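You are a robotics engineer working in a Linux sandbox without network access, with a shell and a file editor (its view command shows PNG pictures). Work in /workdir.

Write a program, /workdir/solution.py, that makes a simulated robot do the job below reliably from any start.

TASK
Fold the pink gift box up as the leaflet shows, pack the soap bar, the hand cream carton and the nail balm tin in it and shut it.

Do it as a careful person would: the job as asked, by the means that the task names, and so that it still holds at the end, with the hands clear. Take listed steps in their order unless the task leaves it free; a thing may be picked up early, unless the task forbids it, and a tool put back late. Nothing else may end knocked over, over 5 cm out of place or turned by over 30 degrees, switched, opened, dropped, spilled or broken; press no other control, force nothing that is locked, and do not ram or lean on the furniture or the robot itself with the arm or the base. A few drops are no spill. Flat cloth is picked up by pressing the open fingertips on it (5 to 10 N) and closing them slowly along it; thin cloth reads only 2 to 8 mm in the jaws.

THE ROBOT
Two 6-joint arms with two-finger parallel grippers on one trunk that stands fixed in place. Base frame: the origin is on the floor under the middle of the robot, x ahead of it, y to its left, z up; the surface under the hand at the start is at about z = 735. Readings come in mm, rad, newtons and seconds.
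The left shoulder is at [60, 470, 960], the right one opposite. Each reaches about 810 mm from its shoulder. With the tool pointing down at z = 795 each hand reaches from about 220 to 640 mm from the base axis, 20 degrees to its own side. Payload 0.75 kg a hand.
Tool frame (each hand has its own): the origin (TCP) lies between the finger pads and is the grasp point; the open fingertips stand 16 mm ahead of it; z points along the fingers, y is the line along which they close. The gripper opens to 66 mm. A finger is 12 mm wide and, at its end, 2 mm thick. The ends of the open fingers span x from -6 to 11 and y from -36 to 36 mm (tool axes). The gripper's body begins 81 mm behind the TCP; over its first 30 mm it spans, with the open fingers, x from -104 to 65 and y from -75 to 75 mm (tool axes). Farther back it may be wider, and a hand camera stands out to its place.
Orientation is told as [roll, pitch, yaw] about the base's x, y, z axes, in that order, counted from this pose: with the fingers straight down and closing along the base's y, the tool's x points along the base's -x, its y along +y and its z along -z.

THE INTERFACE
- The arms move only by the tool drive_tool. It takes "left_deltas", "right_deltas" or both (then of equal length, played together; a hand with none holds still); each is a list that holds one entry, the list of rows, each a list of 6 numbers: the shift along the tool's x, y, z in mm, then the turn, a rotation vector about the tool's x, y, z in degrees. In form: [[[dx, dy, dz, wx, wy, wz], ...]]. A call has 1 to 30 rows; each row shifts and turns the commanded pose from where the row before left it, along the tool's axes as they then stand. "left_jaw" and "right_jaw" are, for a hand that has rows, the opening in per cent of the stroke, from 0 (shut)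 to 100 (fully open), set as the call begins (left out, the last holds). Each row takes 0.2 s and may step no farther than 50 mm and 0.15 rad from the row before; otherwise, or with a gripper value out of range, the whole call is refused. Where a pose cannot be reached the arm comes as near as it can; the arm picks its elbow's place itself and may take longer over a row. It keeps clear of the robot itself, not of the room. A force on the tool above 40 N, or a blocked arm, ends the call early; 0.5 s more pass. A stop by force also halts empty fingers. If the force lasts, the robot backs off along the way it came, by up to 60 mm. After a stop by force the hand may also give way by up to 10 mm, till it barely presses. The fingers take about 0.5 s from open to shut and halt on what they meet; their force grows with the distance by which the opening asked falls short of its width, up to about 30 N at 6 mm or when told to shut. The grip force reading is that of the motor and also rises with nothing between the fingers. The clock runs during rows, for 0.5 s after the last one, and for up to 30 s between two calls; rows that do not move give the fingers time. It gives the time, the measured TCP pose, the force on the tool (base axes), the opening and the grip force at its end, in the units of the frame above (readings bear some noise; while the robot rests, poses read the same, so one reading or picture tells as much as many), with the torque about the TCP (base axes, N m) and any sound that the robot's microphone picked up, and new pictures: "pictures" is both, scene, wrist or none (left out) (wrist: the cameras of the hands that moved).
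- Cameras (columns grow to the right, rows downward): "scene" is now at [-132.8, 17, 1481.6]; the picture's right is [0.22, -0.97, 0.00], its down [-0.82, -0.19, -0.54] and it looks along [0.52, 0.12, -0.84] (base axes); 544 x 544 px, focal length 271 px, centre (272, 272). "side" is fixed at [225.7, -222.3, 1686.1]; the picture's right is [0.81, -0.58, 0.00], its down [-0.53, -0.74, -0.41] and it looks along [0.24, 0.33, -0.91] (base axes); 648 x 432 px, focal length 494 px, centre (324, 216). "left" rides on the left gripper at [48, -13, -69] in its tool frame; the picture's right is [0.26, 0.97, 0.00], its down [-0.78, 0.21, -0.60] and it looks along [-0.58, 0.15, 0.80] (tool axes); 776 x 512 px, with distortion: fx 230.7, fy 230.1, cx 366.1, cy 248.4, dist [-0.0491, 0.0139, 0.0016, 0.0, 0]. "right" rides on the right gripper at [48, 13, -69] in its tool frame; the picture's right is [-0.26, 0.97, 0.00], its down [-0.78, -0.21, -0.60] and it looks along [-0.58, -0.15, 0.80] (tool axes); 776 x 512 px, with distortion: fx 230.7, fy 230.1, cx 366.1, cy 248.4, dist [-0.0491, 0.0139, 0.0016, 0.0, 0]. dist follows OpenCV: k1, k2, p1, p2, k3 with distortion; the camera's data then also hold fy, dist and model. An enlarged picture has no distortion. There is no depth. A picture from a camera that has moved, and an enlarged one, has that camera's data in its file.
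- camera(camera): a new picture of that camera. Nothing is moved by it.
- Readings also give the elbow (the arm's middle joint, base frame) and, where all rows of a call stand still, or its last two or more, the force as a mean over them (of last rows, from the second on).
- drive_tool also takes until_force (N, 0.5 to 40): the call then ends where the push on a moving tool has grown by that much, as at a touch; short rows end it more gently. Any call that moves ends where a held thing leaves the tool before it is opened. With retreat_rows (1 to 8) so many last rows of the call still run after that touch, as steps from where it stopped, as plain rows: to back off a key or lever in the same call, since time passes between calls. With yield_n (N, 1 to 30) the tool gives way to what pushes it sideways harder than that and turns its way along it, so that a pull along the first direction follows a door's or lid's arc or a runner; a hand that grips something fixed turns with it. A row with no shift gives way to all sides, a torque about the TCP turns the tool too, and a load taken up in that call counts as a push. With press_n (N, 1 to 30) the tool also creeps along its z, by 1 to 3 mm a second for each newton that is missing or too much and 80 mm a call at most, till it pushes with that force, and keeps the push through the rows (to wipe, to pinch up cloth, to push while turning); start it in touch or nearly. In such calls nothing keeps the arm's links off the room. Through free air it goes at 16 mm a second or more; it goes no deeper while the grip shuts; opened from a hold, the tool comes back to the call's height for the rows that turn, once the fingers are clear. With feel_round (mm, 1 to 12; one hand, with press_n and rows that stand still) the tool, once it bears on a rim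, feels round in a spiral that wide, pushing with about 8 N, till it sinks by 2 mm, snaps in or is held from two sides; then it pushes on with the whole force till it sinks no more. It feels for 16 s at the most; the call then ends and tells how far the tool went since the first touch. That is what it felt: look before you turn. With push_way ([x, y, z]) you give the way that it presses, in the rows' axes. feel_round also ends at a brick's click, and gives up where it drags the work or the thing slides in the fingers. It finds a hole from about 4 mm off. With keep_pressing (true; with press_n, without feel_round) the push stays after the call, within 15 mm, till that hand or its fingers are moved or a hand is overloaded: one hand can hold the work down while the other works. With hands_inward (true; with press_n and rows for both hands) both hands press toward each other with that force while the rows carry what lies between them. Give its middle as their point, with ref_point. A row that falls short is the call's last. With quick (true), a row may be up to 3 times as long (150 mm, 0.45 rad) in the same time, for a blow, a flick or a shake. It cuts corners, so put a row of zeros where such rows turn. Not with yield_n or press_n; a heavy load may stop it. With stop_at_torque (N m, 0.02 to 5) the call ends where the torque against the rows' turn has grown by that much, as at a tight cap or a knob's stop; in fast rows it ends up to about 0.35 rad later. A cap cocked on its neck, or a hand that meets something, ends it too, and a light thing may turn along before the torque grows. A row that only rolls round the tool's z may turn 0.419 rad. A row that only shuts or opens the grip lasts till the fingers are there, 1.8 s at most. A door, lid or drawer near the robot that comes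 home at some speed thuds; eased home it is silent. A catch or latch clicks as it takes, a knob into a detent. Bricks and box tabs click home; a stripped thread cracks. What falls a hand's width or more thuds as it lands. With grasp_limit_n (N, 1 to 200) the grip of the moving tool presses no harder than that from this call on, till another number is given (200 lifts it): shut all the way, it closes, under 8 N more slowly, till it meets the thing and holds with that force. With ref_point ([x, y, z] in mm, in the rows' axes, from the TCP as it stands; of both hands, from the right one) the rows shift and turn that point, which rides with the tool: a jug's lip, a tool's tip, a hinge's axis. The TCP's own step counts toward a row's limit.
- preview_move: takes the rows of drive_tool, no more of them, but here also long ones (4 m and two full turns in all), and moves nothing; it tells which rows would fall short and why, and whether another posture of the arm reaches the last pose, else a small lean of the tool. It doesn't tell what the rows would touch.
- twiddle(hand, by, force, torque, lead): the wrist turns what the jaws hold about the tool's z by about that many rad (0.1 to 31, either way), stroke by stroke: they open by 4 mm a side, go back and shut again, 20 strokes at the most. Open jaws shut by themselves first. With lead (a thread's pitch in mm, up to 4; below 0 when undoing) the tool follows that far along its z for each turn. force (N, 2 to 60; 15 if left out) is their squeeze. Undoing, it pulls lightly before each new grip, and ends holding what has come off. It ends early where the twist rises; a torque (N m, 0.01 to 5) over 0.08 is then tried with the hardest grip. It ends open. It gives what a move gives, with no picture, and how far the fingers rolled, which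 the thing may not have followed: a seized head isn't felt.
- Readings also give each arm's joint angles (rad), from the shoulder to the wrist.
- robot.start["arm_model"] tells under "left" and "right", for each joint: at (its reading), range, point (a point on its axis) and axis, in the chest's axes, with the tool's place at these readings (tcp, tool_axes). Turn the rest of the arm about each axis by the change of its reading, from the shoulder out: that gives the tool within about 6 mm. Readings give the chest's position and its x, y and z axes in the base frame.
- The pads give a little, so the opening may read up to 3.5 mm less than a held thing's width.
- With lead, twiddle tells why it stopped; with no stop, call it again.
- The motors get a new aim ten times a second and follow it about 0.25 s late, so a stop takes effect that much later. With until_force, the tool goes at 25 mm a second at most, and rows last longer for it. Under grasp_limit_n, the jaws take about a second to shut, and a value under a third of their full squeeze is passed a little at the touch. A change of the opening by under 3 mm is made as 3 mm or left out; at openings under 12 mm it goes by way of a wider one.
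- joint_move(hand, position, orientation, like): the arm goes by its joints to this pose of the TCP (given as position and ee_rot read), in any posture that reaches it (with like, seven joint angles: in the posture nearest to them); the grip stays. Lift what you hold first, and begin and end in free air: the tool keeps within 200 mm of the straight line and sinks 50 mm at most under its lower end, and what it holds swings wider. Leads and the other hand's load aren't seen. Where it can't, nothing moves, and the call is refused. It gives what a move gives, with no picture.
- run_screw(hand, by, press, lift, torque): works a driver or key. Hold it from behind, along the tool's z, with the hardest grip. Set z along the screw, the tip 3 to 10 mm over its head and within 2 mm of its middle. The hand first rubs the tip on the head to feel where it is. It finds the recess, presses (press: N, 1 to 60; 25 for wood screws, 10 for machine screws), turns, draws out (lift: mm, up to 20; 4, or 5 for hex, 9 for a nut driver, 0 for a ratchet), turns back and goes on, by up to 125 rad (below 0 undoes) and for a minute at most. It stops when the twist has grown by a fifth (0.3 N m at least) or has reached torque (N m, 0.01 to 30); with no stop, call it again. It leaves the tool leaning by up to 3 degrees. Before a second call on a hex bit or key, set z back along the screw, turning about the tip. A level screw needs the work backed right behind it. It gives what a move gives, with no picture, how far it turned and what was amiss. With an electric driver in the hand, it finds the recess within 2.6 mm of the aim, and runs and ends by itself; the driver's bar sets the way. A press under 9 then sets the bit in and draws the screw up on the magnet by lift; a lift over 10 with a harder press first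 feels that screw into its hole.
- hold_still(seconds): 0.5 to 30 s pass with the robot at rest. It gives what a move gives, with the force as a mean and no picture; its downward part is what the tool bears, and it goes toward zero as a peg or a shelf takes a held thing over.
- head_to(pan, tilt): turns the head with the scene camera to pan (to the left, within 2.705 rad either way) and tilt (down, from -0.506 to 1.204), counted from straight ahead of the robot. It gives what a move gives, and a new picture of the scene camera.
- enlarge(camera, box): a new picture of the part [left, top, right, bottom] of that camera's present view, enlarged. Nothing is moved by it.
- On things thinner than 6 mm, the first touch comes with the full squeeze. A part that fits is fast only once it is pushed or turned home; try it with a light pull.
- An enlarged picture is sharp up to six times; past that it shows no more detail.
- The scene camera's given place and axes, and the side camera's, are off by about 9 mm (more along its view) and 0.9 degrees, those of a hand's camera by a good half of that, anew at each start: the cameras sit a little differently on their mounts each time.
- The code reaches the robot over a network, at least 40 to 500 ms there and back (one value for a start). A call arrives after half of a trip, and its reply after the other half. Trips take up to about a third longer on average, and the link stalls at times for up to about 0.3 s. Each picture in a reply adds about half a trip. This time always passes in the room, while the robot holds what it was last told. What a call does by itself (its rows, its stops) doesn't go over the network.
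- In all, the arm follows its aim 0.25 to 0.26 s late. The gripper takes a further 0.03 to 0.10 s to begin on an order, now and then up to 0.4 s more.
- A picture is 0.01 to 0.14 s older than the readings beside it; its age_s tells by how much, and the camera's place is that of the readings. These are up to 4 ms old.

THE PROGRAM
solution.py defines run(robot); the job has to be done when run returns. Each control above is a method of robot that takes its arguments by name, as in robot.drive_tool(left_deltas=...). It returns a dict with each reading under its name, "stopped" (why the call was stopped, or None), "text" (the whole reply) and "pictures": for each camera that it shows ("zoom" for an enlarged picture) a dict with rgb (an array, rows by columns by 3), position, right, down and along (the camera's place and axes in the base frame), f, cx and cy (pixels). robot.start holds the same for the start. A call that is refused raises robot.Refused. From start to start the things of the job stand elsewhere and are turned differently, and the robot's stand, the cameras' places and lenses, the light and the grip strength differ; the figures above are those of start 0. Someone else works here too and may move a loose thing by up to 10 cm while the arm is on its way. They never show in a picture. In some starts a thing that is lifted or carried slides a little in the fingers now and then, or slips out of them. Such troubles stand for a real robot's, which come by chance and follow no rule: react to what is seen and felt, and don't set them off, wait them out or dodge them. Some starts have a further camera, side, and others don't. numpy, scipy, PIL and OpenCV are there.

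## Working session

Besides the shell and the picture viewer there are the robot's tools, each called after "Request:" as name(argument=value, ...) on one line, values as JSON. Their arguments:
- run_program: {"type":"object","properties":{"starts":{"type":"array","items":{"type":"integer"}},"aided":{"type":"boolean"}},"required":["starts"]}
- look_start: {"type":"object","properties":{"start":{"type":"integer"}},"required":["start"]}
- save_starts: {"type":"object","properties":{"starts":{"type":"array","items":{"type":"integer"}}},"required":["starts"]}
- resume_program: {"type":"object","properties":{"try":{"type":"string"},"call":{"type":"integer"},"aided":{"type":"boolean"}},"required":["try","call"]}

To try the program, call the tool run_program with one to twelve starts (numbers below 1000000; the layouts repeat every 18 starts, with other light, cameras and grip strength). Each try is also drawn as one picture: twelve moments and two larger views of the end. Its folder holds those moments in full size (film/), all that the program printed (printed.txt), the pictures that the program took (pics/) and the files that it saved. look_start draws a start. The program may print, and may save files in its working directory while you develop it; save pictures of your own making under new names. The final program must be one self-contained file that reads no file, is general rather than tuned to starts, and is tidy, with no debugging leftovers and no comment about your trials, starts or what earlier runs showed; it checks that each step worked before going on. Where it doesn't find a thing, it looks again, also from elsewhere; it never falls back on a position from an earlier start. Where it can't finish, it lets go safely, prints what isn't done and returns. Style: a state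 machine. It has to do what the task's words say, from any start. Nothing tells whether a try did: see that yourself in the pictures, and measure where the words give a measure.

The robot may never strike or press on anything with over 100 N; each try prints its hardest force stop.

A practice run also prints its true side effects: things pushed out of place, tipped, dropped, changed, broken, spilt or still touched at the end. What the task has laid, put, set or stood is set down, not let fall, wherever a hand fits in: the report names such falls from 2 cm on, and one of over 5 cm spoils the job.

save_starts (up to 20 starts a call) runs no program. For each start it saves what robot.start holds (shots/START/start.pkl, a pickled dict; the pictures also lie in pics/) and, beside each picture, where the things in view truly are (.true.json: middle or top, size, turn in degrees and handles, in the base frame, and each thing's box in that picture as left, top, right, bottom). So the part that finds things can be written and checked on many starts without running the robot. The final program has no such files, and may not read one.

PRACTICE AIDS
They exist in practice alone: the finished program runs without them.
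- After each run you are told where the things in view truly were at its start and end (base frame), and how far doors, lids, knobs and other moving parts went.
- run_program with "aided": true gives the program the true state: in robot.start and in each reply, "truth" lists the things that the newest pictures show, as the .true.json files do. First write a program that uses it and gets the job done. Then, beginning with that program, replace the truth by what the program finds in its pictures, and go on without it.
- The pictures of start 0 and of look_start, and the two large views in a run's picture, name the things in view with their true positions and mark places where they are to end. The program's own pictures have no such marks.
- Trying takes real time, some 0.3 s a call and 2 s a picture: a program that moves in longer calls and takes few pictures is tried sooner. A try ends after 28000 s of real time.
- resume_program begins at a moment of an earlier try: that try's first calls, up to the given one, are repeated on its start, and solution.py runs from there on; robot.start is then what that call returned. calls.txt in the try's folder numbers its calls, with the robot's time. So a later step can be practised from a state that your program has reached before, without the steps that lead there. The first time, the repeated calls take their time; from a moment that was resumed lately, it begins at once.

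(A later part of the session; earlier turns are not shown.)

```bash
cd /workdir && cat src/h_moves.py
```

```text
# ---------------------------------------------------------------- folding moves
# A move is worked out in the box frame, from a carton that lies at the origin.

X_AXIS, Y_AXIS = vec(1, 0, 0), vec(0, 1, 0)
NO_PUSH = np.zeros(3)
FLIPS = (1, -1)
DWELL = 8.0
LOCKED = dict.fromkeys(("left", "right", "front", "rim", "inner", "left front ear", "right front ear"), 90)
FULL_GRIP = 200
SKIN = Solid(finger_corners(1, 0, 60)).edge_points(1.5)
SHUT_SKIN = np.vstack([SKIN, SKIN * (1, -1, 1)])


def side_of(name):
    return -1 if "left" in name else 1


def drawn_back(pose, distance):
    return pose.shifted(-distance * pose.R[:, 2])


def clamp(box, name, spot, inward, pitch, flip):
    """The tool pose with a fingertip on each face of a panel, pointing along `inward` turned by the pitch."""
    frame = box.frame(name)
    normal = frame.R[:, 2]
    return tool_pose(frame(vec(*spot, 0)), turn(normal, pitch) @ axes_of(frame.R @ inward, flip * normal))


def press_on(box, name, spot, R, finger, gap):
    """The tool pose at which one finger, with its tip over a spot, just touches a panel's outer face."""
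    frame, edges = box.frame(name), PANEL_EDGES[name]
    pose = tool_pose(frame(vec(*spot, 0)), R, TIP + (0, finger * (gap / 2 + 0.4), 0))
    skin = (frame.inv() @ pose)((SKIN + (0, gap / 2, 0)) * (1, finger, 1) if gap else SHUT_SKIN)
    over = (skin[:, :2] @ edges[:, :2].T + edges[:, 2] < 0).all(1)
    return pose.shifted(-frame.R[:, 2] * (skin[over, 2].max() + CARD / 2))


def pad(finger, gap, depth=0.0):
    """The point of a finger's inner face that lies `depth` behind its tip."""
    return TIP + (0, finger * (gap / 2 - 0.4 + 0.095 * depth), -depth)


class Pin(Move):
    """Bears on the box with shut fingers, clear of all that stands up in the given stages."""

    def __init__(self, ways, stages, force):
        points = np.vstack([stage.everything for stage in stages])
        points = points[np.unique(np.round(points / 3), axis=0, return_index=True)[1]]
        super().__init__("hold the box down", ways, [Stage(points[points[:, 2] > CARD + 2])] * 2)
        self.force = force

    @staticmethod
    def way(touch, effort):
        return Way([drawn_back(touch, 25).shifted(8 * UP), touch.shifted(5 * UP)], 0, effort, touch=touch)

    @classmethod
    @lru_cache(None)
    def ways_to(cls, xs, ys, on_wall=False, effort=0.0):
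        """Ways to set the fingertips on a flat panel, or the fingers' flank on a side wall."""
        ways = []
        for lean, azimuth, yaw in product((0, 15, 27, 38, 48, 60), range(0, 360, 30), range(0, 360, 45)):
            R = axes_of(pointing(azimuth, lean), pointing(yaw))
            skin = (SHUT_SKIN - TIP) @ R.T
            for x in xs:
                if -np.sign(x) * R[0, 2] > 0.5 if on_wall else lean < 50 and (lean or not azimuth):
                    flank = skin[np.abs(12 - np.sign(x) * skin[:, 0]) < 1.2] if on_wall else skin
                    tip = vec(x, 0, HEIGHT + 1 if on_wall else CARD) - flank[flank[:, 2].argmin()]
                    ways += [cls.way(tool_pose(tip + y * Y_AXIS, R), effort + (lean / (70 if on_wall else 40)) ** 2)
                             for y in ys]
        return ways

    @classmethod
    def behind(cls, stages):
        xs = (-65, -30, 30, 65)
        return cls(cls.ways_to(xs, (30, 85)) + cls.ways_to(xs, (150,), effort=3), stages, 13)

    def perform(self, job, plan):
        job.approach(plan)
        arm, touch = plan.arm, plan.place @ plan.way.touch
        job.move(arm, touch.shifted(7 * UP), free=True)
        if touch(TIP)[2] > TABLE + 20:
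            job.settle(arm, touch.shifted(4 * UP), 0.9)
        job.move(arm, touch.shifted(0.5 * UP), speed=2, rest=0)
        job.press(arm, self.force)

    def release(self, job, plan):
        job.move(plan.arm, plan.poses[1], speed=3, push=NO_PUSH, rest=0)
        job.move(plan.arm, plan.poses[0])


class Fold(Move):
    """Lifts a flat panel or bends it over: one fingertip bears inside the crease while the other draws the edge in."""

    POISE, SLACK, ROLL = 1.0, 14, 35  # the hand's roll at rest, once a lifted panel has sprung back, and at most
    LIFTED, PUSH = 39, 13

    def __init__(self, box, name, top, inset):
        parent, point, axis, outline = PANELS[name]
        self.axis = vec(*axis, 0)
        self.out = cross(UP, self.axis)
        corners = np.c_[outline, np.zeros(len(outline))]
        widths = (corners - vec(*point, 0)) @ self.out
        self.width = widths.max()
        self.middle = corners[widths > self.width - 0.5].mean(0) - self.width * self.out
        self.angle, self.top = max(0, box.angles[name]), top
        self.pinch = 4 + np.ptp(corners @ self.axis) / 35
        self.straddle = min(inset, FULL_GAP - 4.5 - self.width * cosd(self.angle - 3))
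        if self.angle < self.LIFTED:
            self.inset = self.straddle = min(self.straddle, 14)
            keys = [(self.angle, self.POISE, 66), (self.angle + 22, self.ROLL / 2, 60), (45, self.ROLL, 66)]
        else:
            self.inset = inset
            keys = [(self.angle, self.POISE, 66), (self.angle, self.last_roll(), 66), (top, self.last_roll(), 10)]
        keys, ways = keys[:1] + keys, []
        for along, pitch, flip in product((0,) if "wing" in name else (-30, 0, 30), range(-36, 37, 12), FLIPS):
            way = Way([None] * 4, [key[2] for key in keys], (pitch / 20) ** 2 + (along / 40) ** 2,
                      along=along, pitch=pitch, flip=flip)
            way.poses = [self.pose(way, roll, gap) for _, roll, gap in keys]
            way.poses[0] = way.poses[0].shifted(58 * UP + (self.inset - self.straddle) * self.out)
            ways.append(way)
        touch = (parent, name, name + " front ear", name + " back ear")
        super().__init__("fold the " + name, ways, [Stage.of(box.bent({name: key[0]}), touch) for key in keys])
        self.outcomes = [box.bent({name: 46 if self.angle < self.LIFTED else SET_SHARE * top - 5})]
        self.swept = swept([box.bent({name: angle}).points() for angle in range(50, top, 10)])

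    def pose(self, way, roll, gap):
        """The inner fingertip stands at the inset while the hand rolls over it."""
        R = turn(self.axis, roll) @ turn(self.out, way.pitch) @ axes_of(-UP, way.flip * self.out)
        corner = pad(-way.flip, gap) - (4.85 * np.sign(R[2, 0]) * bool(way.pitch), 0, 0)
        return tool_pose(self.middle - self.inset * self.out + way.along * self.axis + 3.5 * UP, R, corner)

    def last_roll(self):
        """The roll that keeps the inner finger clear of the panel when it is bent farthest."""
        left = 178.5 - self.top
        slope = np.degrees(np.arctan2(self.width * sind(left), self.width * cosd(left) - self.inset + 3))
        return np.clip(85 - slope, 25, self.ROLL) if self.top > 120 else self.ROLL

    def span(self, angle, roll):
        """The gap at which the outer finger holds the panel at an angle."""
        depth = self.width * sind(angle - roll) - self.inset * sind(roll)
        by_edge = self.inset * cosd(roll) + self.width * cosd(angle - roll) - 0.095 * depth - 1
        return max(by_edge, (self.inset * sind(angle) + 1) / sind(angle - roll) if angle - roll > 60 else 0)

    def perform(self, job, plan):
        arm, (hover, level) = plan.arm, job.approach(plan)[:2]

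        def pose(*key):
            return plan.place @ self.pose(plan.way, *key)
        job.move(arm, hover.shifted(-52 * UP), speed=12, free=True)
        job.move(arm, level.shifted(6 * UP), speed=3, free=True)
        job.settle(arm, level.shifted(6 * UP), tries=2)
        job.move(arm, level, speed=2, rest=0)
        job.press(arm, self.PUSH)
        self.inset = (self.middle - (plan.place.inv() @ arm.true_pose())(pad(-plan.way.flip, arm.gap))) @ self.out
        (self.lift if self.angle < self.LIFTED else self.bend)(job, arm, pose)
        job.move(arm, level.shifted(6 * UP), push=NO_PUSH, speed=4, rest=0)
        job.move(arm, hover)

    def lift(self, job, arm, pose):
        """Pinches the panel's edge and rolls it up, stroke by stroke, until it is steep enough to yield to the jaws."""
        angle = self.angle
        for _ in range(6):
            gap = self.span(angle, 0)
            job.move(arm, pose(np.clip(0.35 * angle - 1.6, self.POISE, 4), gap + 3), speed=1.5, jaw=gap + 3,
                     grasp_limit_n=self.pinch)
            if angle < 8:
                self.level(job, arm, lambda roll: pose(roll, gap + 3))
            job.move(arm, jaw=gap - 16, rest=2, push=-(self.pinch + 9) * UP)
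            job.say("stroke", self.inset, angle, gap, arm.gap)
            yielded = arm.gap < gap - 12
            angle = min(34, SET_SHARE * self.roll_up(job, arm, pose, angle) - 7)
            job.move(arm, pose(self.SLACK, arm.gap), speed=12, rest=0, push=-self.PUSH * UP)
            self.let_go(job, arm, pose, self.SLACK, 10)
            if yielded:
                return
        job.guesses.reverse()

    def level(self, job, arm, rolled):
        """Feels for the table with the outer fingertip and brings it just down to it, so the inner one bears the load."""
        outer = max(pad(1, arm.gap), pad(-1, arm.gap), key=lambda tip: rolled(self.ROLL)(tip)[2])
        job.move(arm, *map(rolled, np.linspace(self.POISE, -2.2, 10)), push=-(self.pinch + 9) * UP)
        table = arm.reading(outer)[2]
        job.move(arm, *map(rolled, np.linspace(-2.2, 0.5, 6)))
        roll = 0.5
        while roll > -2.4 and (height := arm.reading(outer)[2] - table) > 0.12:
            roll -= max(0.15, 0.5 * height)
            job.move(arm, rolled(roll))
        job.say("level", roll, arm.reading(outer)[2] - table)

    def roll_up(self, job, arm, pose, angle):
        """Rolls the hand, and with it the pinched edge, over the inner fingertip; gives the panel's new angle."""
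        while angle > 12 and self.span(angle, 0) > arm.gap + 3.5:
            angle += 1
        rolls = np.linspace(0, self.ROLL, 9)[1:]
        angles = rolls + np.degrees(np.arcsin(np.minimum(0.9, sind(angle + 1) + self.inset * sind(rolls) / self.width)))
        job.move(arm, *[pose(roll, self.span(bent, roll) - roll / 9) for roll, bent in zip(rolls, angles)], speed=6, rest=8)
        return angles[-1]

    def bend(self, job, arm, pose):
        """Shuts the jaws step by step, so that the outer finger bends the panel past upright."""
        last = self.span(self.angle, 6)
        job.move(arm, pose(6, min(last, FULL_GAP)), speed=4, jaw=last, rest=0)
        for angle in np.linspace(self.angle, self.top, 120):
            roll = np.clip(angle - 72, 6, self.last_roll())
            gap = self.span(angle, roll)
            if last - gap > (2 if angle == self.top else 5.5):
                job.move(arm, pose(roll, gap), speed=30, jaw=gap, rest=0, grasp_limit_n=14)
                last = gap
                if arm.gap > gap + 13:
                    job.say("jammed", angle, gap, arm.gap)
                    return self.let_go(job, arm, pose, roll, 6)
        if self.top > 120:
            job.move(arm, pose(roll, gap), speed=3, push=-16 * UP, jaw=0, rest=2)
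        job.wait(DWELL)
        job.probe(arm, "bent", self.inset, gap)
        return self.let_go(job, arm, pose, roll, 6)

    def let_go(self, job, arm, pose, roll, push):
        for gap in np.linspace(arm.gap, FULL_GAP, 2 + int((FULL_GAP - arm.gap) / 9))[1:]:
            job.move(arm, pose(roll, gap), jaw=gap, rest=0, speed=12, grasp_limit_n=FULL_GRIP, push=-push * UP)
        job.move(arm, pose(self.POISE, FULL_GAP), speed=12, rest=0, push=-self.PUSH * UP)


class Lead(Move):
    """Clamps an upright panel from above and leads the box through states; it dwells between two legs."""

    def __init__(self, what, grips, legs, pitches, speed):
        self.legs, self.speed, self.outcomes = legs, speed, legs[-1][-1:]
        states = [legs[0][0]] + legs[0][::max(1, len(legs[0]) // 5)] + [legs[0][-1]] + [legs[-1][-1]] * 2
        ways = []
        for (name, y, effort), pitch, flip in product(grips, pitches, FLIPS):
            grip = (name, (side_of(name) * 122, y), -side_of(name) * X_AXIS, pitch, flip)
            poses = [clamp(state, *grip) for state in states]
            poses[0], poses[-1] = drawn_back(poses[0], 42), drawn_back(poses[-1], 42)
            ways.append(Way(poses, [20, 20] + [2] * (len(poses) - 4) + [16, 16], effort + (pitch / max(pitches)) ** 2,
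                            grip=grip))
        super().__init__(what, ways, [Stage.of(state, [grip[0] for grip in grips]) for state in states])

    @classmethod
    def swivel(cls, box, ear, top):
        """Swings an ear inward round its crease, well past square."""
        wall, angle = PANELS[ear][0], box.angles[ear]
        square = box.bent({wall: min(90, box.angles[wall])})
        legs = [[square.bent({ear: between}) for between in np.linspace(*leg)[1:]] for leg in ((angle, top, 16), (top, 88, 6))]
        move = cls("fold the " + ear, [(ear, -94 if "front" in ear else 94, 0)], [[box] + legs[0], legs[1]],
                   range(-30, 31, 10), 22)
        spots = Pin.ways_to((-68, -35, 0, 35, 68), (-150, -90, 0, 90, 150)) \
            + Pin.ways_to((-side_of(ear) * HALF_X,), (-35, 0, 35), on_wall=True, effort=4)
        move.helpers = [(Pin(spots, move.stages, 8), slice(None))]
        return move

    @classmethod
    def by_wall(cls, what, *legs):
        walls = [wall for wall in SIDES if legs[0][0].angles[wall] > 60]
        return cls(what, [(wall, y, (y / 30) ** 2) for wall in walls for y in (-15, 0, 15)], legs, range(-50, 51, 10), 14)

    @classmethod
    def tip_forward(cls, box, top):
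        """Bends the front crease by tipping the box forward onto its front wall."""
        states = [box.at(pivot(vec(0, -HALF_Y, CARD / 2), X_AXIS, angle)).bent({"front": max(angle, box.angles["front"])})
                  for angle in np.linspace(0, top, 8)]
        back = [state.bent({"front": max(state.angles["front"], 0.54 * top)}) for state in states[::-1]]
        return cls.by_wall("raise the front wall", states, back)

    @classmethod
    def rock(cls, what, box, *angles):
        """Rocks the box about its back crease, through these angles of its floor."""
        angles = (box.angles["floor"],) + angles
        return cls.by_wall(what, *[[box.bent({"floor": angle, "back": max(angle, box.angles["back"])})
                                    for angle in np.linspace(first, last, 8)] for first, last in zip(angles, angles[1:])])

    def perform(self, job, plan, pin=None):
        arm = plan.arm
        if pin:
            pin.move.perform(job, pin)
        job.approach(plan)
        job.move(arm, plan.poses[1], speed=10, free=True)
        job.move(arm, jaw=0, rest=2, grasp_limit_n=FULL_GRIP)
        job.say("clamped", arm.gap)
        for leg in self.legs:
            job.move(arm, *[plan.place @ clamp(state, *plan.way.grip) for state in leg[1:]], speed=self.speed)
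            if leg is not self.legs[-1]:
                job.wait(DWELL)
                job.probe(arm, "top")
        job.move(arm, jaw=16)
        job.move(arm, plan.poses[-1], speed=12)
        if pin:
            pin.move.release(job, pin)


def drag(box, lane, tray):
    """The move that takes the box along a free lane. A tray that lies on the blank is held back by its far side."""
    move = Lead.by_wall("move the box", [box] + [box.at(place.shifted(3 * UP)) for place in lane] + [box.at(lane[-1])])
    move.swept = move.swept[:0]
    if tray:
        touches = [(tray.shifted(2.5 * UP) @ way.touch, way.effort) for way in Pin.ways_to((-74, 0, 74), (-84, 0, 84))]
        aways = cdist([touch(TIP) for touch, _ in touches], box.points()[::3]).min(1)
        pin = Pin([Pin.way(touch, effort + (80 / away) ** 2) for (touch, effort), away in zip(touches, aways)], move.stages, 6)
        pin.meets = ("tray",)
        move.helpers = [(pin, slice(None))]
    return move


def curled(box, front, curl):
    return box.bent({"front": front, "rim": min(90, curl), "inner": max(0, curl - 90)})


class Curl(Move):
    """Forks the front wall up, takes its top between the jaws and bends that inward at the rim."""

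    FORK, SLOTS = 44, [10, 10, 10, 7, 7, 30, 30]

    def __init__(self, box):
        front = box.angles["front"]
        shares = (0, 0, 0, 0.28, 0.56, 0.81, 1)
        lifts = [box.bent({"front": front + (76 - front) * share}) for share in shares]
        bends = [curled(box, *key) for key in ((76, 0), (66, 14), (53, 35), (40, 58), (28, 82), (38, 45), (38, 45))]
        ways = []
        for x, lean, pitch, flip in product(range(-40, 41, 20), (0, 12), range(-30, 31, 10), FLIPS):
            R = turn(Y_AXIS, pitch) @ axes_of(-UP, flip * Y_AXIS)
            poses = [tool_pose(state.frame("inner")(vec(x + 60 * tand(pitch), -165.1 - 2 * share, 0)),
                               turn(X_AXIS, lean * (1 - share)) @ R, pad(-flip, self.FORK, 14 + 10 * share))
                     for share, state in zip(shares, lifts)]
            poses[1] = poses[1].shifted(-(10 + 14 * tand(lean + 5)) * Y_AXIS)
            poses[0] = poses[1].shifted(30 * UP)
            for state, slot in zip(bends[:-2], self.SLOTS):
                fulcrum = state.frame("front")(vec(x, -103.5 - state.angles["rim"] / 18, CARD / 2))
                lever = state.frame("inner")(vec(x, -167.1, -CARD / 2)) - fulcrum
                tilt = np.arctan2(-lever[1], lever[2]) - np.arcsin((slot - 0.8) / np.linalg.norm(lever)) - 0.095 / cosd(pitch)
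                poses.append(tool_pose(fulcrum, rot(tilt * X_AXIS) @ R, pad(flip, slot)))
            poses.append(clamp(bends[-1], "inner", (x, -140), Y_AXIS, pitch, flip))
            ways.append(Way(poses + [drawn_back(poses[-1], 55)], [self.FORK] * 7 + self.SLOTS,
                            ((12 - lean) / 20) ** 2 + (pitch / 30) ** 2, flip=flip))
        stages = [Stage.of(state, ("inner", "rim", "front")) for state in lifts + bends]
        super().__init__("bend the front wall's top", ways, stages, [(Pin.behind(stages), slice(None))])
        self.outcomes = [curled(box, 42, 45)]

    def perform(self, job, plan, pin):
        pin.move.perform(job, pin)
        arm, poses, wide = plan.arm, job.approach(plan), self.SLOTS[0] + 8
        job.move(arm, poses[1], speed=8, free=True)
        job.move(arm, poses[2], speed=4)
        job.move(arm, *poses[3:7], speed=6)
        job.move(arm, poses[6].shifted(-plan.way.flip * poses[6].R[:, 1] * (self.FORK - wide) / 2), speed=12, jaw=wide, rest=0)
        job.move(arm, poses[7], speed=8)
        job.move(arm, jaw=self.SLOTS[0])
        for pose, gap in zip(poses[8:12], self.SLOTS[1:]):
            job.move(arm, pose, speed=12, jaw=gap)
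        job.wait(DWELL)
        job.probe(arm, "bent")
        job.move(arm, poses[12], speed=14, jaw=self.SLOTS[-1])
        job.move(arm, poses[13], speed=12)
        pin.move.release(job, pin)


class Roll(Move):
    """Pushes the front wall upright, wipes the inner wall down inside it, and has the rim pressed until the tabs click."""

    def __init__(self, box):
        front, curl = box.angles["front"], box.angles["rim"] + box.angles["inner"]
        # the front wall's angle, the curl, the fingertip's distance from the rim, the gap
        keys = [(front - 10, curl, 36, 0), (front - 10, curl, 36, 0), (front + 4, curl + 6, 35, 0), (62, curl + 14, 34, 13),
                (74, curl + 19, 34, 24), (79, max(74, curl + 22), 34, 35), (81, max(83, curl + 24), 34, 45),
                (81, max(93, curl + 26), 36, 53), (83, max(105, curl + 28), 36, 53), (87, max(118, curl + 30), 37, 48),
                (90, 135, 39, 42), (90, 152, 41, 31), (90, 166, 42, 20), (90, 180, 42, 8)]
        keys = keys if curl < 180 else [(90, 166, 42, 30)] * 2 + keys[-2:]
        states = [curled(box, *key[:2]) for key in keys]
        ways = []
        for x, pitch, flip in product((-40, -15, 15, 40), range(-30, 31, 15), FLIPS):
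            R = turn(Y_AXIS, pitch) @ axes_of(-UP, flip * Y_AXIS)
            poses = [press_on(state, "inner", (x, -116.2 - key[2]), R, flip, key[3]) for key, state in zip(keys, states)]
            poses[0] = poses[0].shifted(max(30, HEIGHT + 20 - poses[0](TIP)[2]) * UP)
            ways.append(Way(poses, [key[3] for key in keys], (pitch / 30) ** 2))
        stages = [Stage.of(state, ("front", "rim", "inner", "left front ear", "right front ear"))
                  for state in [box, box] + states[2:]]
        on_rim = [Pin.way(tool_pose((x, -56, 54.5), axes_of(pointing(90 + 90 * np.sign(x) + skew, lean), flip * X_AXIS)),
                          (lean / 40) ** 2)
                  for x, lean, skew, flip in product((-70, -50, 50, 70), (0, 15, 27, 38), (-30, 0, 30), FLIPS)]
        press = Pin(on_rim, stages[-1:], 12)
        press.in_sight = False
        super().__init__("roll the front wall in", ways, stages, [(Pin.behind(stages), slice(None)), (press, slice(-1, None))])
        self.outcomes = [box.bent(LOCKED), curled(box, 52, 104)]

    def perform(self, job, plan, pin, press):
        pin.move.perform(job, pin)
        arm, poses = plan.arm, job.approach(plan)
        job.move(arm, poses[1], speed=8, free=True)
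        for pose, gap in zip(poses[2:], plan.way.gaps[2:]):
            job.move(arm, pose, speed=7, jaw=gap, rest=0)
        job.move(arm, jaw=0, rest=3, grasp_limit_n=FULL_GRIP)
        job.move(arm, jaw=0, rest=3, grasp_limit_n=4)
        job.probe(arm, "pinched")
        if not 3 < arm.gap < 10:
            raise Trouble("the front wall isn't between the jaws")
        job.carton = job.carton.bent(LOCKED)
        pin.move.release(job, pin)
        press.move.perform(job, press)
        press.move.release(job, press)
        job.park(press.arm)
        job.move(arm, jaw=30, rest=3, grasp_limit_n=FULL_GRIP)
        job.move(arm, poses[-1].shifted(65 * UP), speed=12)


def fork(lean, flip, way):
    """A hand with its jaws along x that leans along +y or -y: its axes, its tips' foremost edge, its flank's overhang."""
    R = turn(X_AXIS, way * lean) @ axes_of(-UP, flip * X_AXIS)
    camera_ahead = way * R[1, 0] > 0
    return R, vec(8.33 if camera_ahead else -1.37, 0, 16), (13.5 if camera_ahead else 20.5) - lean


class Shut(Move):
    """Pushes the back wall up and the lid over, while the other hand holds the box and then tucks the flap in."""

    GAP, AJAR = 60, 57

    def __init__(self, box):
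        back, lid, flap = (box.angles[name] for name in ("back", "lid", "flap"))
        keys = [(back + (90 - back) * share, lid, flap) for share in (0, 0, 0, 1 / 3, 2 / 3, 1)] \
            + [(91, lid + (self.AJAR + 3 - lid) * share, flap) for share in (1 / 4, 2 / 4, 3 / 4, 1)] \
            + [(90, self.AJAR + 3, 105), (90, 77, 100), (90, 92, 90)]
        states = [box.bent(dict(zip(("back", "lid", "flap"), key))) for key in keys]
        ways = []
        for first, last, flip in product((-15, 0, 15), (10, 20, 30, 40), FLIPS):
            poses = [self.push(state, first, last, flip) for state in states]
            poses[1] = poses[1].shifted((14 + max(0, 45 * tand(fork(first, flip, -1)[2]))) * Y_AXIS)
            poses[0] = poses[1].shifted(50 * UP)
            ways += self.across(poses, ((last - 25) / 25) ** 2 + ((first - 15) / 30) ** 2)
        stages = [Stage.of(state, ("lid", "flap", "left wing", "right wing")) for state in states]
        below_wing = [way for way in Pin.ways_to((-HALF_X, HALF_X), (-42,), on_wall=True) if abs(way.touch.R[0, 2]) > 0.7]
        pin = Pin(below_wing, stages[5:8], 12)
        super().__init__("shut the lid", ways, stages, [(pin, slice(10)), (self.tuck(box, states[10]), slice(9, 12))])
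        self.outcomes = [box.bent({"back": 90, "lid": 90, "flap": 90})] \
            + [box.bent({"back": 52, "lid": sprung}) for sprung in (5, 30, 50)]

    def across(self, poses, effort):
        return [Way([pose.shifted(x * X_AXIS) for pose in poses], self.GAP, effort + (x / 20) ** 2) for x in (-20, 0, 20)]

    def push(self, box, first, last, flip):
        """The fingers' flank meets the lid's edge while the lid leans back; later their tips meet its face."""
        tilt = box.angles["back"] + box.angles["lid"] - 90
        R, edge, overhang = fork(np.interp(tilt, (-50, 10), (first, last)), flip, -1)
        if tilt >= overhang:
            return press_on(box, "lid", (flip * self.GAP / 2, 161.5), R, 1, self.GAP)
        depth = np.interp(tilt, (-50, -10), (25, 62.5))
        return tool_pose(box.frame("lid")(vec(0, 224, -CARD / 2)) + depth * pointing(90, overhang), R, edge)

    def tuck(self, box, tucked):
        """The move that pushes the flap's edge in over the front wall."""
        track = [box.bent({"back": 90, "lid": self.AJAR, "flap": flap}).frame("flap")(vec(0, 269.3, -CARD / 2))
                 for flap in np.linspace(box.angles["flap"], 105, 5)]
        track[-1][1] = -48
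        track = [track[0] + (0, -14, 40), track[0] + (0, -14, 0)] + track
        ways = []
        for lean, flip in product((10, 18, 26, 34, 42), FLIPS):
            R, edge, overhang = fork(lean, flip, 1)
            depths = np.clip(np.array(track)[:, 2] - 65 - 9.7 * sind(lean), 0, 20)
            poses = [tool_pose(point - depth * vec(0, tand(overhang) * (point[1] < -49), 1), R, edge)
                     for point, depth in zip(track, depths)]
            ways += self.across(poses + [poses[-1].shifted(vec(0, -45, 20))], ((overhang + 3) / 15) ** 2)
        stage = Stage.of(tucked, ("flap", "front", "rim", "inner", "left front ear", "right front ear"))
        move = Move("tuck the flap in", ways, [stage] * (len(track) + 1))
        move.in_sight = False
        return move

    def perform(self, job, plan, pin, tuck):
        pin.move.perform(job, pin)
        arm, poses = plan.arm, job.approach(plan)
        job.move(arm, poses[1], speed=12, free=True)
        job.move(arm, *poses[2:6], speed=9)
        job.probe(pin.arm, "upright")
        job.move(arm, *poses[6:8], speed=5)
        job.move(arm, *poses[8:10], speed=3)
        job.probe(pin.arm, "ajar")
        pin.move.release(job, pin)
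        job.carton = job.carton.bent({"back": 90, "lid": self.AJAR})
        job.approach(tuck)
        job.move(tuck.arm, tuck.poses[1], speed=8, free=True)
        job.probe(pin.arm, "ready")
        job.move(tuck.arm, *tuck.poses[2:5], speed=4)
        job.move(tuck.arm, *tuck.poses[5:-1], speed=3)
        job.probe(pin.arm, "in")
        job.move(arm, poses[11], speed=2)
        job.move(tuck.arm, tuck.poses[-1], speed=8)
        job.probe(pin.arm, "off")
        job.carton = job.carton.bent({"lid": 90, "flap": 90})
        job.park(tuck.arm)
        job.move(arm, poses[12], speed=2)
        job.press(arm, 8)
        job.wait(DWELL + 2)
        job.move(arm, poses[12].shifted(20 * UP), speed=3, push=NO_PUSH)
        job.move(arm, poses[12].shifted(60 * UP))
```

Request:
run_program(starts=[43,44,49,56], aided=true)

```text
start 43: the program ran to its end; ended at 103 s after 50 calls; force stops 0; side effects: none; picture: runs/061_start43/film.png
truly, at the start (base frame, mm): pink gift box middle [329.0, 217.0, 736.0], turned -31.0 degrees; soap bar middle [606.0, 38.0, 749.0], turned 174.0 degrees; pink gift box inside top [330.0, 218.0, 737.0], turned -31.0 degrees; hand cream carton middle [510.0, 13.0, 749.0], turned -104.0 degrees; nail balm tin middle [587.0, -50.0, 748.0], turned 168.0 degrees; pink gift box right side middle [426.0, 160.0, 736.0], turned to -0.0 degrees (shut 90.0, open 0.0); pink gift box back wall middle [373.0, 291.0, 736.0], turned to -0.0 degrees (shut 90.0, open 0.0); pink gift box front wall middle [285.0, 144.0, 736.0], turned to -0.0 degrees (shut 90.0, open 0.0); pink gift box right back ear middle [469.0, 234.0, 736.0], turned to 0.0 degrees (shut 90.0, open 0.0); pink gift box right front ear middle [381.0,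 86.0, 736.0], turned to -0.0 degrees (shut 90.0, open 0.0); pink gift box wall top middle [271.0, 119.0, 736.0], turned to -0.0 degrees (shut 90.0, open 0.0); pink gift box left side middle [233.0, 275.0, 736.0], turned to -0.0 degrees (shut 90.0, open 0.0); pink gift box inner wall middle [257.0, 95.0, 736.0], turned to -0.0 degrees (shut 90.0, open 0.0); pink gift box lid middle [415.0, 362.0, 736.0], turned to -0.0 degrees (shut 90.0, open 0.0); pink gift box left back ear middle [276.0, 347.0, 736.0], turned to 0.0 degrees (shut 90.0, open 0.0); pink gift box right lid wing middle [504.0, 313.0, 736.0], turned to 0.0 degrees (shut 90.0, open 0.0)
truly, at the end (base frame, mm): pink gift box middle [329.0, 217.0, 736.0], turned -31.0 degrees; soap bar middle [606.0, 38.0, 749.0], turned 174.0 degrees; pink gift box inside top [330.0, 218.0, 737.0], turned -31.0 degrees; hand cream carton middle [510.0, 13.0, 749.0], turned -104.0 degrees; nail balm tin middle [587.0, -50.0, 748.0], turned 168.0 degrees; pink gift box left lid wing middle [329.0, 416.0, 736.0], turned to 0.0 degrees (shut 90.0, open 0.0); pink gift box left back ear middle [276.0, 347.0, 736.0], turned to 0.0 degrees (shut 90.0, open 0.0); pink gift box lid middle [415.0, 362.0, 736.0], turned to -0.0 degrees (shut 90.0, open 0.0); pink gift box lid flap middle [454.0, 429.0, 736.0], turned to -0.0 degrees (shut 90.0, open 0.0); pink gift box back wall middle [373.0, 291.0, 736.0], turned to -0.0 degrees (shut 90.0, open 0.0); pink gift box left side middle [233.0, 275.0, 736.0], turned to -0.0 degrees (shut 90.0, open 0.0); pink gift box right lid wing middle [504.0, 313.0, 736.0], turned to 0.0 degrees (shut 90.0, open 0.0); pink gift box right back ear middle [469.0, 234.0, 736.0], turned to 0.0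 degrees (shut 90.0, open 0.0); pink gift box left front ear middle [189.0, 200.0, 736.0], turned to -0.0 degrees (shut 90.0, open 0.0); pink gift box right side middle [426.0, 160.0, 736.0], turned to -0.0 degrees (shut 90.0, open 0.0); gift box leaflet middle [680.0, 427.0, 868.0], turned -53.0 degrees
truly, parts that move: pink gift box right side turns from 90 (shut) to 0 (open) degrees: -0 at the start, -0 to -0 on the way, -0 at the end; pink gift box back wall turns from 90 (shut) to 0 (open) degrees: -0 at the start, -0 to -0 on the way, -0 at the end; pink gift box front wall turns from 90 (shut) to 0 (open) degrees: -0 at the start, -0 to -0 on the way, -0 at the end; pink gift box right back ear turns from 90 (shut) to 0 (open) degrees: 0 at the start, 0 to 0 on the way, 0 at the end; pink gift box right front ear turns from 90 (shut) to 0 (open) degrees: -0 at the start, -0 to -0 on the way, -0 at the end; pink gift box wall top turns from 90 (shut) to 0 (open) degrees: -0 at the start, -0 to -0 on the way, -0 at the end; pink gift box left side turns from 90 (shut) to 0 (open) degrees: -0 at the start, -0 to -0 on the way, -0 at the end; pink gift box inner wall turns from 90 (shut) to 0 (open) degrees: -0 at the start, -0 to -0 on the way, -0 at the end

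start 44: the program ran to its end; ended at 106 s after 50 calls; force stops 0; side effects: none; picture: runs/061_start44/film.png
truly, at the start (base frame, mm): pink gift box middle [326.0, 227.0, 736.0], turned -55.0 degrees; soap bar middle [534.0, 81.0, 750.0], turned -170.0 degrees; pink gift box inside top [327.0, 228.0, 737.0], turned -55.0 degrees; hand cream carton middle [449.0, 29.0, 750.0], turned -88.0 degrees; nail balm tin middle [540.0, -9.0, 749.0], turned -176.0 degrees; pink gift box back wall middle [397.0, 276.0, 736.0], turned to 0.0 degrees (shut 90.0, open 0.0); pink gift box front wall middle [256.0, 179.0, 736.0], turned to 0.0 degrees (shut 90.0, open 0.0); pink gift box left side middle [263.0, 320.0, 736.0], turned to 0.0 degrees (shut 90.0, open 0.0); pink gift box right front ear middle [319.0, 86.0, 736.0], turned to 0.0 degrees (shut 90.0, open 0.0); pink gift box right side middle [390.0, 135.0, 736.0], turned to -0.1 degrees (shut 90.0, open 0.0); pink gift box left back ear middle [333.0, 368.0, 736.0], turned to 0.0 degrees (shut 90.0, open 0.0); pink gift box wall top middle [233.0, 163.0, 736.0], turned to -0.0 degrees (shut 90.0, open 0.0); pink gift box right back ear middle [460.0, 184.0, 736.0], turned to 0.0 degrees (shut 90.0, open 0.0); pink gift box lid middle [464.0, 323.0, 736.0], turned to 0.0 degrees (shut 90.0, open 0.0); pink gift box left front ear middle [192.0, 270.0, 736.0], turned to -0.0 degrees (shut 90.0, open 0.0); pink gift box inner wall middle [210.0, 147.0, 736.0], turned to -0.0 degrees (shut 90.0, open 0.0)
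truly, at the end (base frame, mm): pink gift box middle [326.0, 227.0, 736.0], turned -55.0 degrees; soap bar middle [534.0, 81.0, 750.0], turned -170.0 degrees; pink gift box inside top [327.0, 228.0, 737.0], turned -55.0 degrees; hand cream carton middle [449.0, 29.0, 750.0], turned -88.0 degrees; nail balm tin middle [540.0, -9.0, 749.0], turned -176.0 degrees; pink gift box left back ear middle [333.0, 368.0, 736.0], turned to 0.0 degrees (shut 90.0, open 0.0); pink gift box left lid wing middle [409.0, 408.0, 736.0], turned to 0.0 degrees (shut 90.0, open 0.0); pink gift box left side middle [263.0, 320.0, 736.0], turned to 0.0 degrees (shut 90.0, open 0.0); pink gift box back wall middle [397.0, 276.0, 736.0], turned to 0.0 degrees (shut 90.0, open 0.0); pink gift box lid middle [464.0, 323.0, 736.0], turned to 0.0 degrees (shut 90.0, open 0.0); gift box leaflet middle [583.0, 523.0, 868.0], turned -39.0 degrees; pink gift box left front ear middle [192.0, 270.0, 736.0], turned to -0.0 degrees (shut 90.0, open 0.0); pink gift box lid flap middle [528.0, 367.0, 736.0], turned to -0.0 degrees (shut 90.0, open 0.0); pink gift box front wall middle [256.0, 179.0, 736.0], turned to 0.0 degrees (shut 90.0, open 0.0); pink gift box right lid wing middle [525.0, 241.0, 736.0], turned to -0.0 degrees (shut 90.0, open 0.0); pink gift box right back ear middle [460.0, 184.0, 736.0], turned to 0.0 degrees (shut 90.0, open 0.0)
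truly, parts that move: pink gift box back wall turns from 90 (shut) to 0 (open) degrees: 0 at the start, 0 to 0 on the way, 0 at the end; pink gift box front wall turns from 90 (shut) to 0 (open) degrees: 0 at the start, 0 to 0 on the way, 0 at the end; pink gift box left side turns from 90 (shut) to 0 (open) degrees: 0 at the start, 0 to 0 on the way, 0 at the end; pink gift box right front ear turns from 90 (shut) to 0 (open) degrees: 0 at the start, 0 to 0 on the way, 0 at the end; pink gift box right side turns from 90 (shut) to 0 (open) degrees: -0.1 at the start, -0.1 to -0.1 on the way, -0.1 at the end; pink gift box left back ear turns from 90 (shut) to 0 (open) degrees: 0 at the start, 0 to 0 on the way, 0 at the end; pink gift box wall top turns from 90 (shut) to 0 (open) degrees: -0 at the start, -0 to -0 on the way, -0 at the end; pink gift box right back ear turns from 90 (shut) to 0 (open) degrees: 0 at the start, 0 to 0 on the way, 0 at the end

start 49: the program ran to its end; ended at 105 s after 50 calls; force stops 0; side effects: none; picture: runs/061_start49/film.png
truly, at the start (base frame, mm): pink gift box middle [274.0, 149.0, 736.0], turned -81.0 degrees; soap bar middle [547.0, -81.0, 750.0], turned 82.0 degrees; pink gift box inside top [275.0, 149.0, 737.0], turned -81.0 degrees; hand cream carton middle [526.0, 16.0, 751.0], turned 164.0 degrees; nail balm tin middle [460.0, -58.0, 749.0], turned 76.0 degrees; pink gift box back wall middle [359.0, 163.0, 736.0], turned to -0.0 degrees (shut 90.0, open 0.0); pink gift box lid middle [440.0, 177.0, 736.0], turned to 0.0 degrees (shut 90.0, open 0.0); pink gift box left back ear middle [340.0, 273.0, 736.0], turned to -0.0 degrees (shut 90.0, open 0.0); pink gift box left lid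 wing middle [426.0, 278.0, 736.0], turned to -0.0 degrees (shut 90.0, open 0.0); pink gift box left side middle [256.0, 260.0, 736.0], turned to -0.0 degrees (shut 90.0, open 0.0); pink gift box right back ear middle [376.0, 53.0, 736.0], turned to -0.0 degrees (shut 90.0, open 0.0); pink gift box right lid wing middle [460.0, 77.0, 736.0], turned to -0.1 degrees (shut 90.0, open 0.0); pink gift box lid flap middle [516.0, 189.0, 736.0], turned to 0.0 degrees (shut 90.0, open 0.0); pink gift box right side middle [293.0, 38.0, 736.0], turned to 0.0 degrees (shut 90.0, open 0.0); pink gift box front wall middle [190.0, 135.0, 736.0], turned to 0.0 degrees (shut 90.0, open 0.0); pink gift box left front ear middle [171.0, 245.0, 736.0], turned to 0.0 degrees (shut 90.0, open 0.0)
truly, at the end (base frame, mm): pink gift box middle [274.0, 149.0, 736.0], turned -81.0 degrees; soap bar middle [547.0, -81.0, 750.0], turned 82.0 degrees; pink gift box inside top [275.0, 149.0, 737.0], turned -81.0 degrees; hand cream carton middle [526.0, 16.0, 751.0], turned 164.0 degrees; nail balm tin middle [460.0, -58.0, 749.0], turned 76.0 degrees; pink gift box left back ear middle [340.0, 273.0, 736.0], turned to -0.0 degrees (shut 90.0, open 0.0); pink gift box left side middle [256.0, 260.0, 736.0], turned to -0.0 degrees (shut 90.0, open 0.0); pink gift box left lid wing middle [426.0, 278.0, 736.0], turned to -0.0 degrees (shut 90.0, open 0.0); gift box leaflet middle [611.0, 423.0, 868.0], turned -39.0 degrees; pink gift box left front ear middle [171.0, 245.0, 736.0], turned to 0.0 degrees (shut 90.0, open 0.0); pink gift box back wall middle [359.0, 163.0, 736.0], turned to -0.0 degrees (shut 90.0, open 0.0); pink gift box lid middle [440.0, 177.0, 736.0], turned to 0.0 degrees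 (shut 90.0, open 0.0); pink gift box lid flap middle [516.0, 189.0, 736.0], turned to 0.0 degrees (shut 90.0, open 0.0); pink gift box front wall middle [190.0, 135.0, 736.0], turned to 0.0 degrees (shut 90.0, open 0.0)
truly, parts that move: pink gift box back wall turns from 90 (shut) to 0 (open) degrees: -0 at the start, -0 to -0 on the way, -0 at the end; pink gift box lid turns from 90 (shut) to 0 (open) degrees: 0 at the start, 0 to 0 on the way, 0 at the end; pink gift box left back ear turns from 90 (shut) to 0 (open) degrees: -0 at the start, -0 to -0 on the way, -0 at the end; pink gift box left lid wing turns from 90 (shut) to 0 (open) degrees: -0 at the start, -0 to -0 on the way, -0 at the end; pink gift box left side turns from 90 (shut) to 0 (open) degrees: -0 at the start, -0 to -0 on the way, -0 at the end; pink gift box right back ear turns from 90 (shut) to 0 (open) degrees: -0 at the start, -0 to -0 on the way, -0 at the end; pink gift box right lid wing turns from 90 (shut) to 0 (open) degrees: -0.1 at the start, -0.1 to -0.1 on the way, -0.1 at the end; pink gift box lid flap turns from 90 (shut) to 0 (open) degrees: 0 at the start, 0 to 0 on the way, 0 at the end

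start 56: the program ran to its end; ended at 96 s after 50 calls; force stops 0; side effects: none; picture: runs/061_start56/film.png
truly, at the start (base frame, mm): pink gift box middle [312.0, 28.0, 736.0], turned -80.0 degrees; soap bar middle [482.0, -274.0, 749.0], turned 122.0 degrees; pink gift box inside top [313.0, 28.0, 737.0], turned -80.0 degrees; hand cream carton middle [402.0, -216.0, 749.0], turned -156.0 degrees; nail balm tin middle [401.0, -314.0, 748.0], turned 116.0 degrees; pink gift box back wall middle [396.0, 43.0, 736.0], turned to -0.0 degrees (shut 90.0, open 0.0); gift goods tray middle [425.0, -262.0, 739.0], turned 116.0 degrees; pink gift box left side middle [291.0, 138.0, 736.0], turned to -0.0 degrees (shut 90.0, open 0.0); pink gift box left back ear middle [375.0, 153.0, 736.0], turned to 0.0 degrees (shut 90.0, open 0.0); pink gift box right side middle [332.0, -82.0, 736.0], turned to -0.0 degrees (shut 90.0, open 0.0); pink gift box lid middle [477.0, 58.0, 736.0], turned to -0.0 degrees (shut 90.0, open 0.0); pink gift box right back ear middle [415.0, -67.0, 736.0], turned to 0.0 degrees (shut 90.0, open 0.0); pink gift box front wall middle [227.0, 12.0, 736.0], turned to -0.0 degrees (shut 90.0, open 0.0); pink gift box wall top middle [199.0, 7.0, 736.0], turned to -0.0 degrees (shut 90.0, open 0.0); pink gift box left lid wing middle [461.0, 159.0, 736.0], turned to 0.0 degrees (shut 90.0, open 0.0); pink gift box left front ear middle [206.0, 122.0, 736.0], turned to -0.0 degrees (shut 90.0, open 0.0)
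truly, at the end (base frame, mm): pink gift box middle [312.0, 28.0, 736.0], turned -80.0 degrees; soap bar middle [482.0, -274.0, 749.0], turned 122.0 degrees; pink gift box inside top [313.0, 28.0, 737.0], turned -80.0 degrees; hand cream carton middle [402.0, -216.0, 749.0], turned -156.0 degrees; nail balm tin middle [401.0, -314.0, 748.0], turned 116.0 degrees; gift goods tray middle [425.0, -262.0, 739.0], turned 116.0 degrees; pink gift box left back ear middle [375.0, 153.0, 736.0], turned to 0.0 degrees (shut 90.0, open 0.0); pink gift box left side middle [291.0, 138.0, 736.0], turned to -0.0 degrees (shut 90.0, open 0.0); pink gift box left lid wing middle [461.0, 159.0, 736.0], turned to 0.0 degrees (shut 90.0, open 0.0); pink gift box left front ear middle [206.0, 122.0, 736.0], turned to -0.0 degrees (shut 90.0, open 0.0); pink gift box right front ear middle [247.0, -98.0, 736.0], turned to -0.0 degrees (shut 90.0, open 0.0); pink gift box right side middle [332.0, -82.0, 736.0], turned to -0.0 degrees (shut 90.0, open 0.0)
truly, parts that move: pink gift box back wall turns from 90 (shut) to 0 (open) degrees: -0 at the start, -0 to -0 on the way, -0 at the end; pink gift box left side turns from 90 (shut) to 0 (open) degrees: -0 at the start, -0 to -0 on the way, -0 at the end; pink gift box left back ear turns from 90 (shut) to 0 (open) degrees: 0 at the start, 0 to 0 on the way, 0 at the end; pink gift box right side turns from 90 (shut) to 0 (open) degrees: -0 at the start, -0 to -0 on the way, -0 at the end; pink gift box lid turns from 90 (shut) to 0 (open) degrees: -0 at the start, -0 to -0 on the way, -0 at the end; pink gift box right back ear turns from 90 (shut) to 0 (open) degrees: 0 at the start, 0 to 0 on the way, 0 at the end; pink gift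 box front wall turns from 90 (shut) to 0 (open) degrees: -0 at the start, -0 to -0 on the way, -0 at the end; pink gift box wall top turns from 90 (shut) to 0 (open) degrees: -0 at the start, -0 to -0 on the way, -0 at the end
```

```bash
cd /workdir && cat runs/061_start43/out.txt | cut -c1-220 | head -60; ls runs/061_start43; cat runs/061_start43/printed.txt | tail -20 | cut -c1-250
```

```text
[196, 196]
cal left [-5.7 -6.1  0.2] [0.1]
[115, 115]
cal left [3.2 1.8 2.9] [0.4 1.3]
[171, 171]
cal left [-0.9  0.3 -0.1] [0.3 1.5 0.3]
[114, 114]
cal left [ 3.9  1.2 -0.7] [0.4 1.4 0.5 0.3]
[91, 91]
cal left [-0.6 -2.2 -0.1] [0.4 1.5 0.8 1.  1.7]
[126, 126]
cal left [-0.4  0.1  0.3] [0.5 1.5 0.8 0.9 1.8 0.3]
[234, 234]
cal right [-9.2  2.6  1.4] [0.6 1.5 0.8 0.8 1.8 0.3 7.3]
[191, 191]
cal right [-0.7  2.8  0.2] [0.5 1.5 0.8 0.9 1.8 0.3 0.5 0.4]
[166, 166]
cal right [-3.9  2.8  3.3] [0.5 1.5 0.8 0.9 1.8 0.3 1.  0.4 1.3]
[120, 120]
cal right [-1.3  1.   0.5] [0.5 1.5 0.8 0.9 1.8 0.3 1.1 0.4 1.5 0.4]
[92, 92]
cal right [ 1.3 -0.1  0.5] [0.5 1.5 0.8 0.9 1.8 0.3 1.  0.7 1.6 0.5 1.5]
[116, 116]
cal right [ 1.6 -0.7  3. ] [0.5 1.5 0.8 0.9 1.8 0.3 1.  0.7 1.8 0.6 1.5 0.9]
[228, 228]
search tray [560.  -2. 168.] 0.78
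     scene tray 0.82
search hand cream carton [516.  10.  78.] 0.72
     scene hand 1.00 err [ 0.7 -2.6  0. ] -0.3 0
search soap bar [612.  34.   0.] 0.76
     scene soap 1.00 err [ 0.2 -3.2  0. ] -1.4 0
search nail balm tin [588. -54.   0.] 0.70
     scene nail 1.00 err [-0.9 -2.9  0. ] 0 0
  -> moved [ 0.3  0.3 -0. ] 0.96  | err [ 0.3  0.3 -0. ] 
ms() if k not in('robot','reply')},{}))))
                                                                ~~~~~~~~~~~~^^^^^^^^^^^^^^^^^^^^^^^^^^^^^^^^^^^^^^^^^^^^^^^^^^^^^^^^^^^^^^^^^^^^^^^^^^^^^^^^^^^^^^^^^^^^^^^^^^^^^^^^^^^^^^^^^^^^^^^^^^^^^
AttributeError: Can't get local object 'run.<locals>.p'

top force 5.2
calls.txt
ck_fold_side_walls_50.pkl
film
film.png
look_0050.pkl
out.txt
pics
printed.txt
solution.py
```

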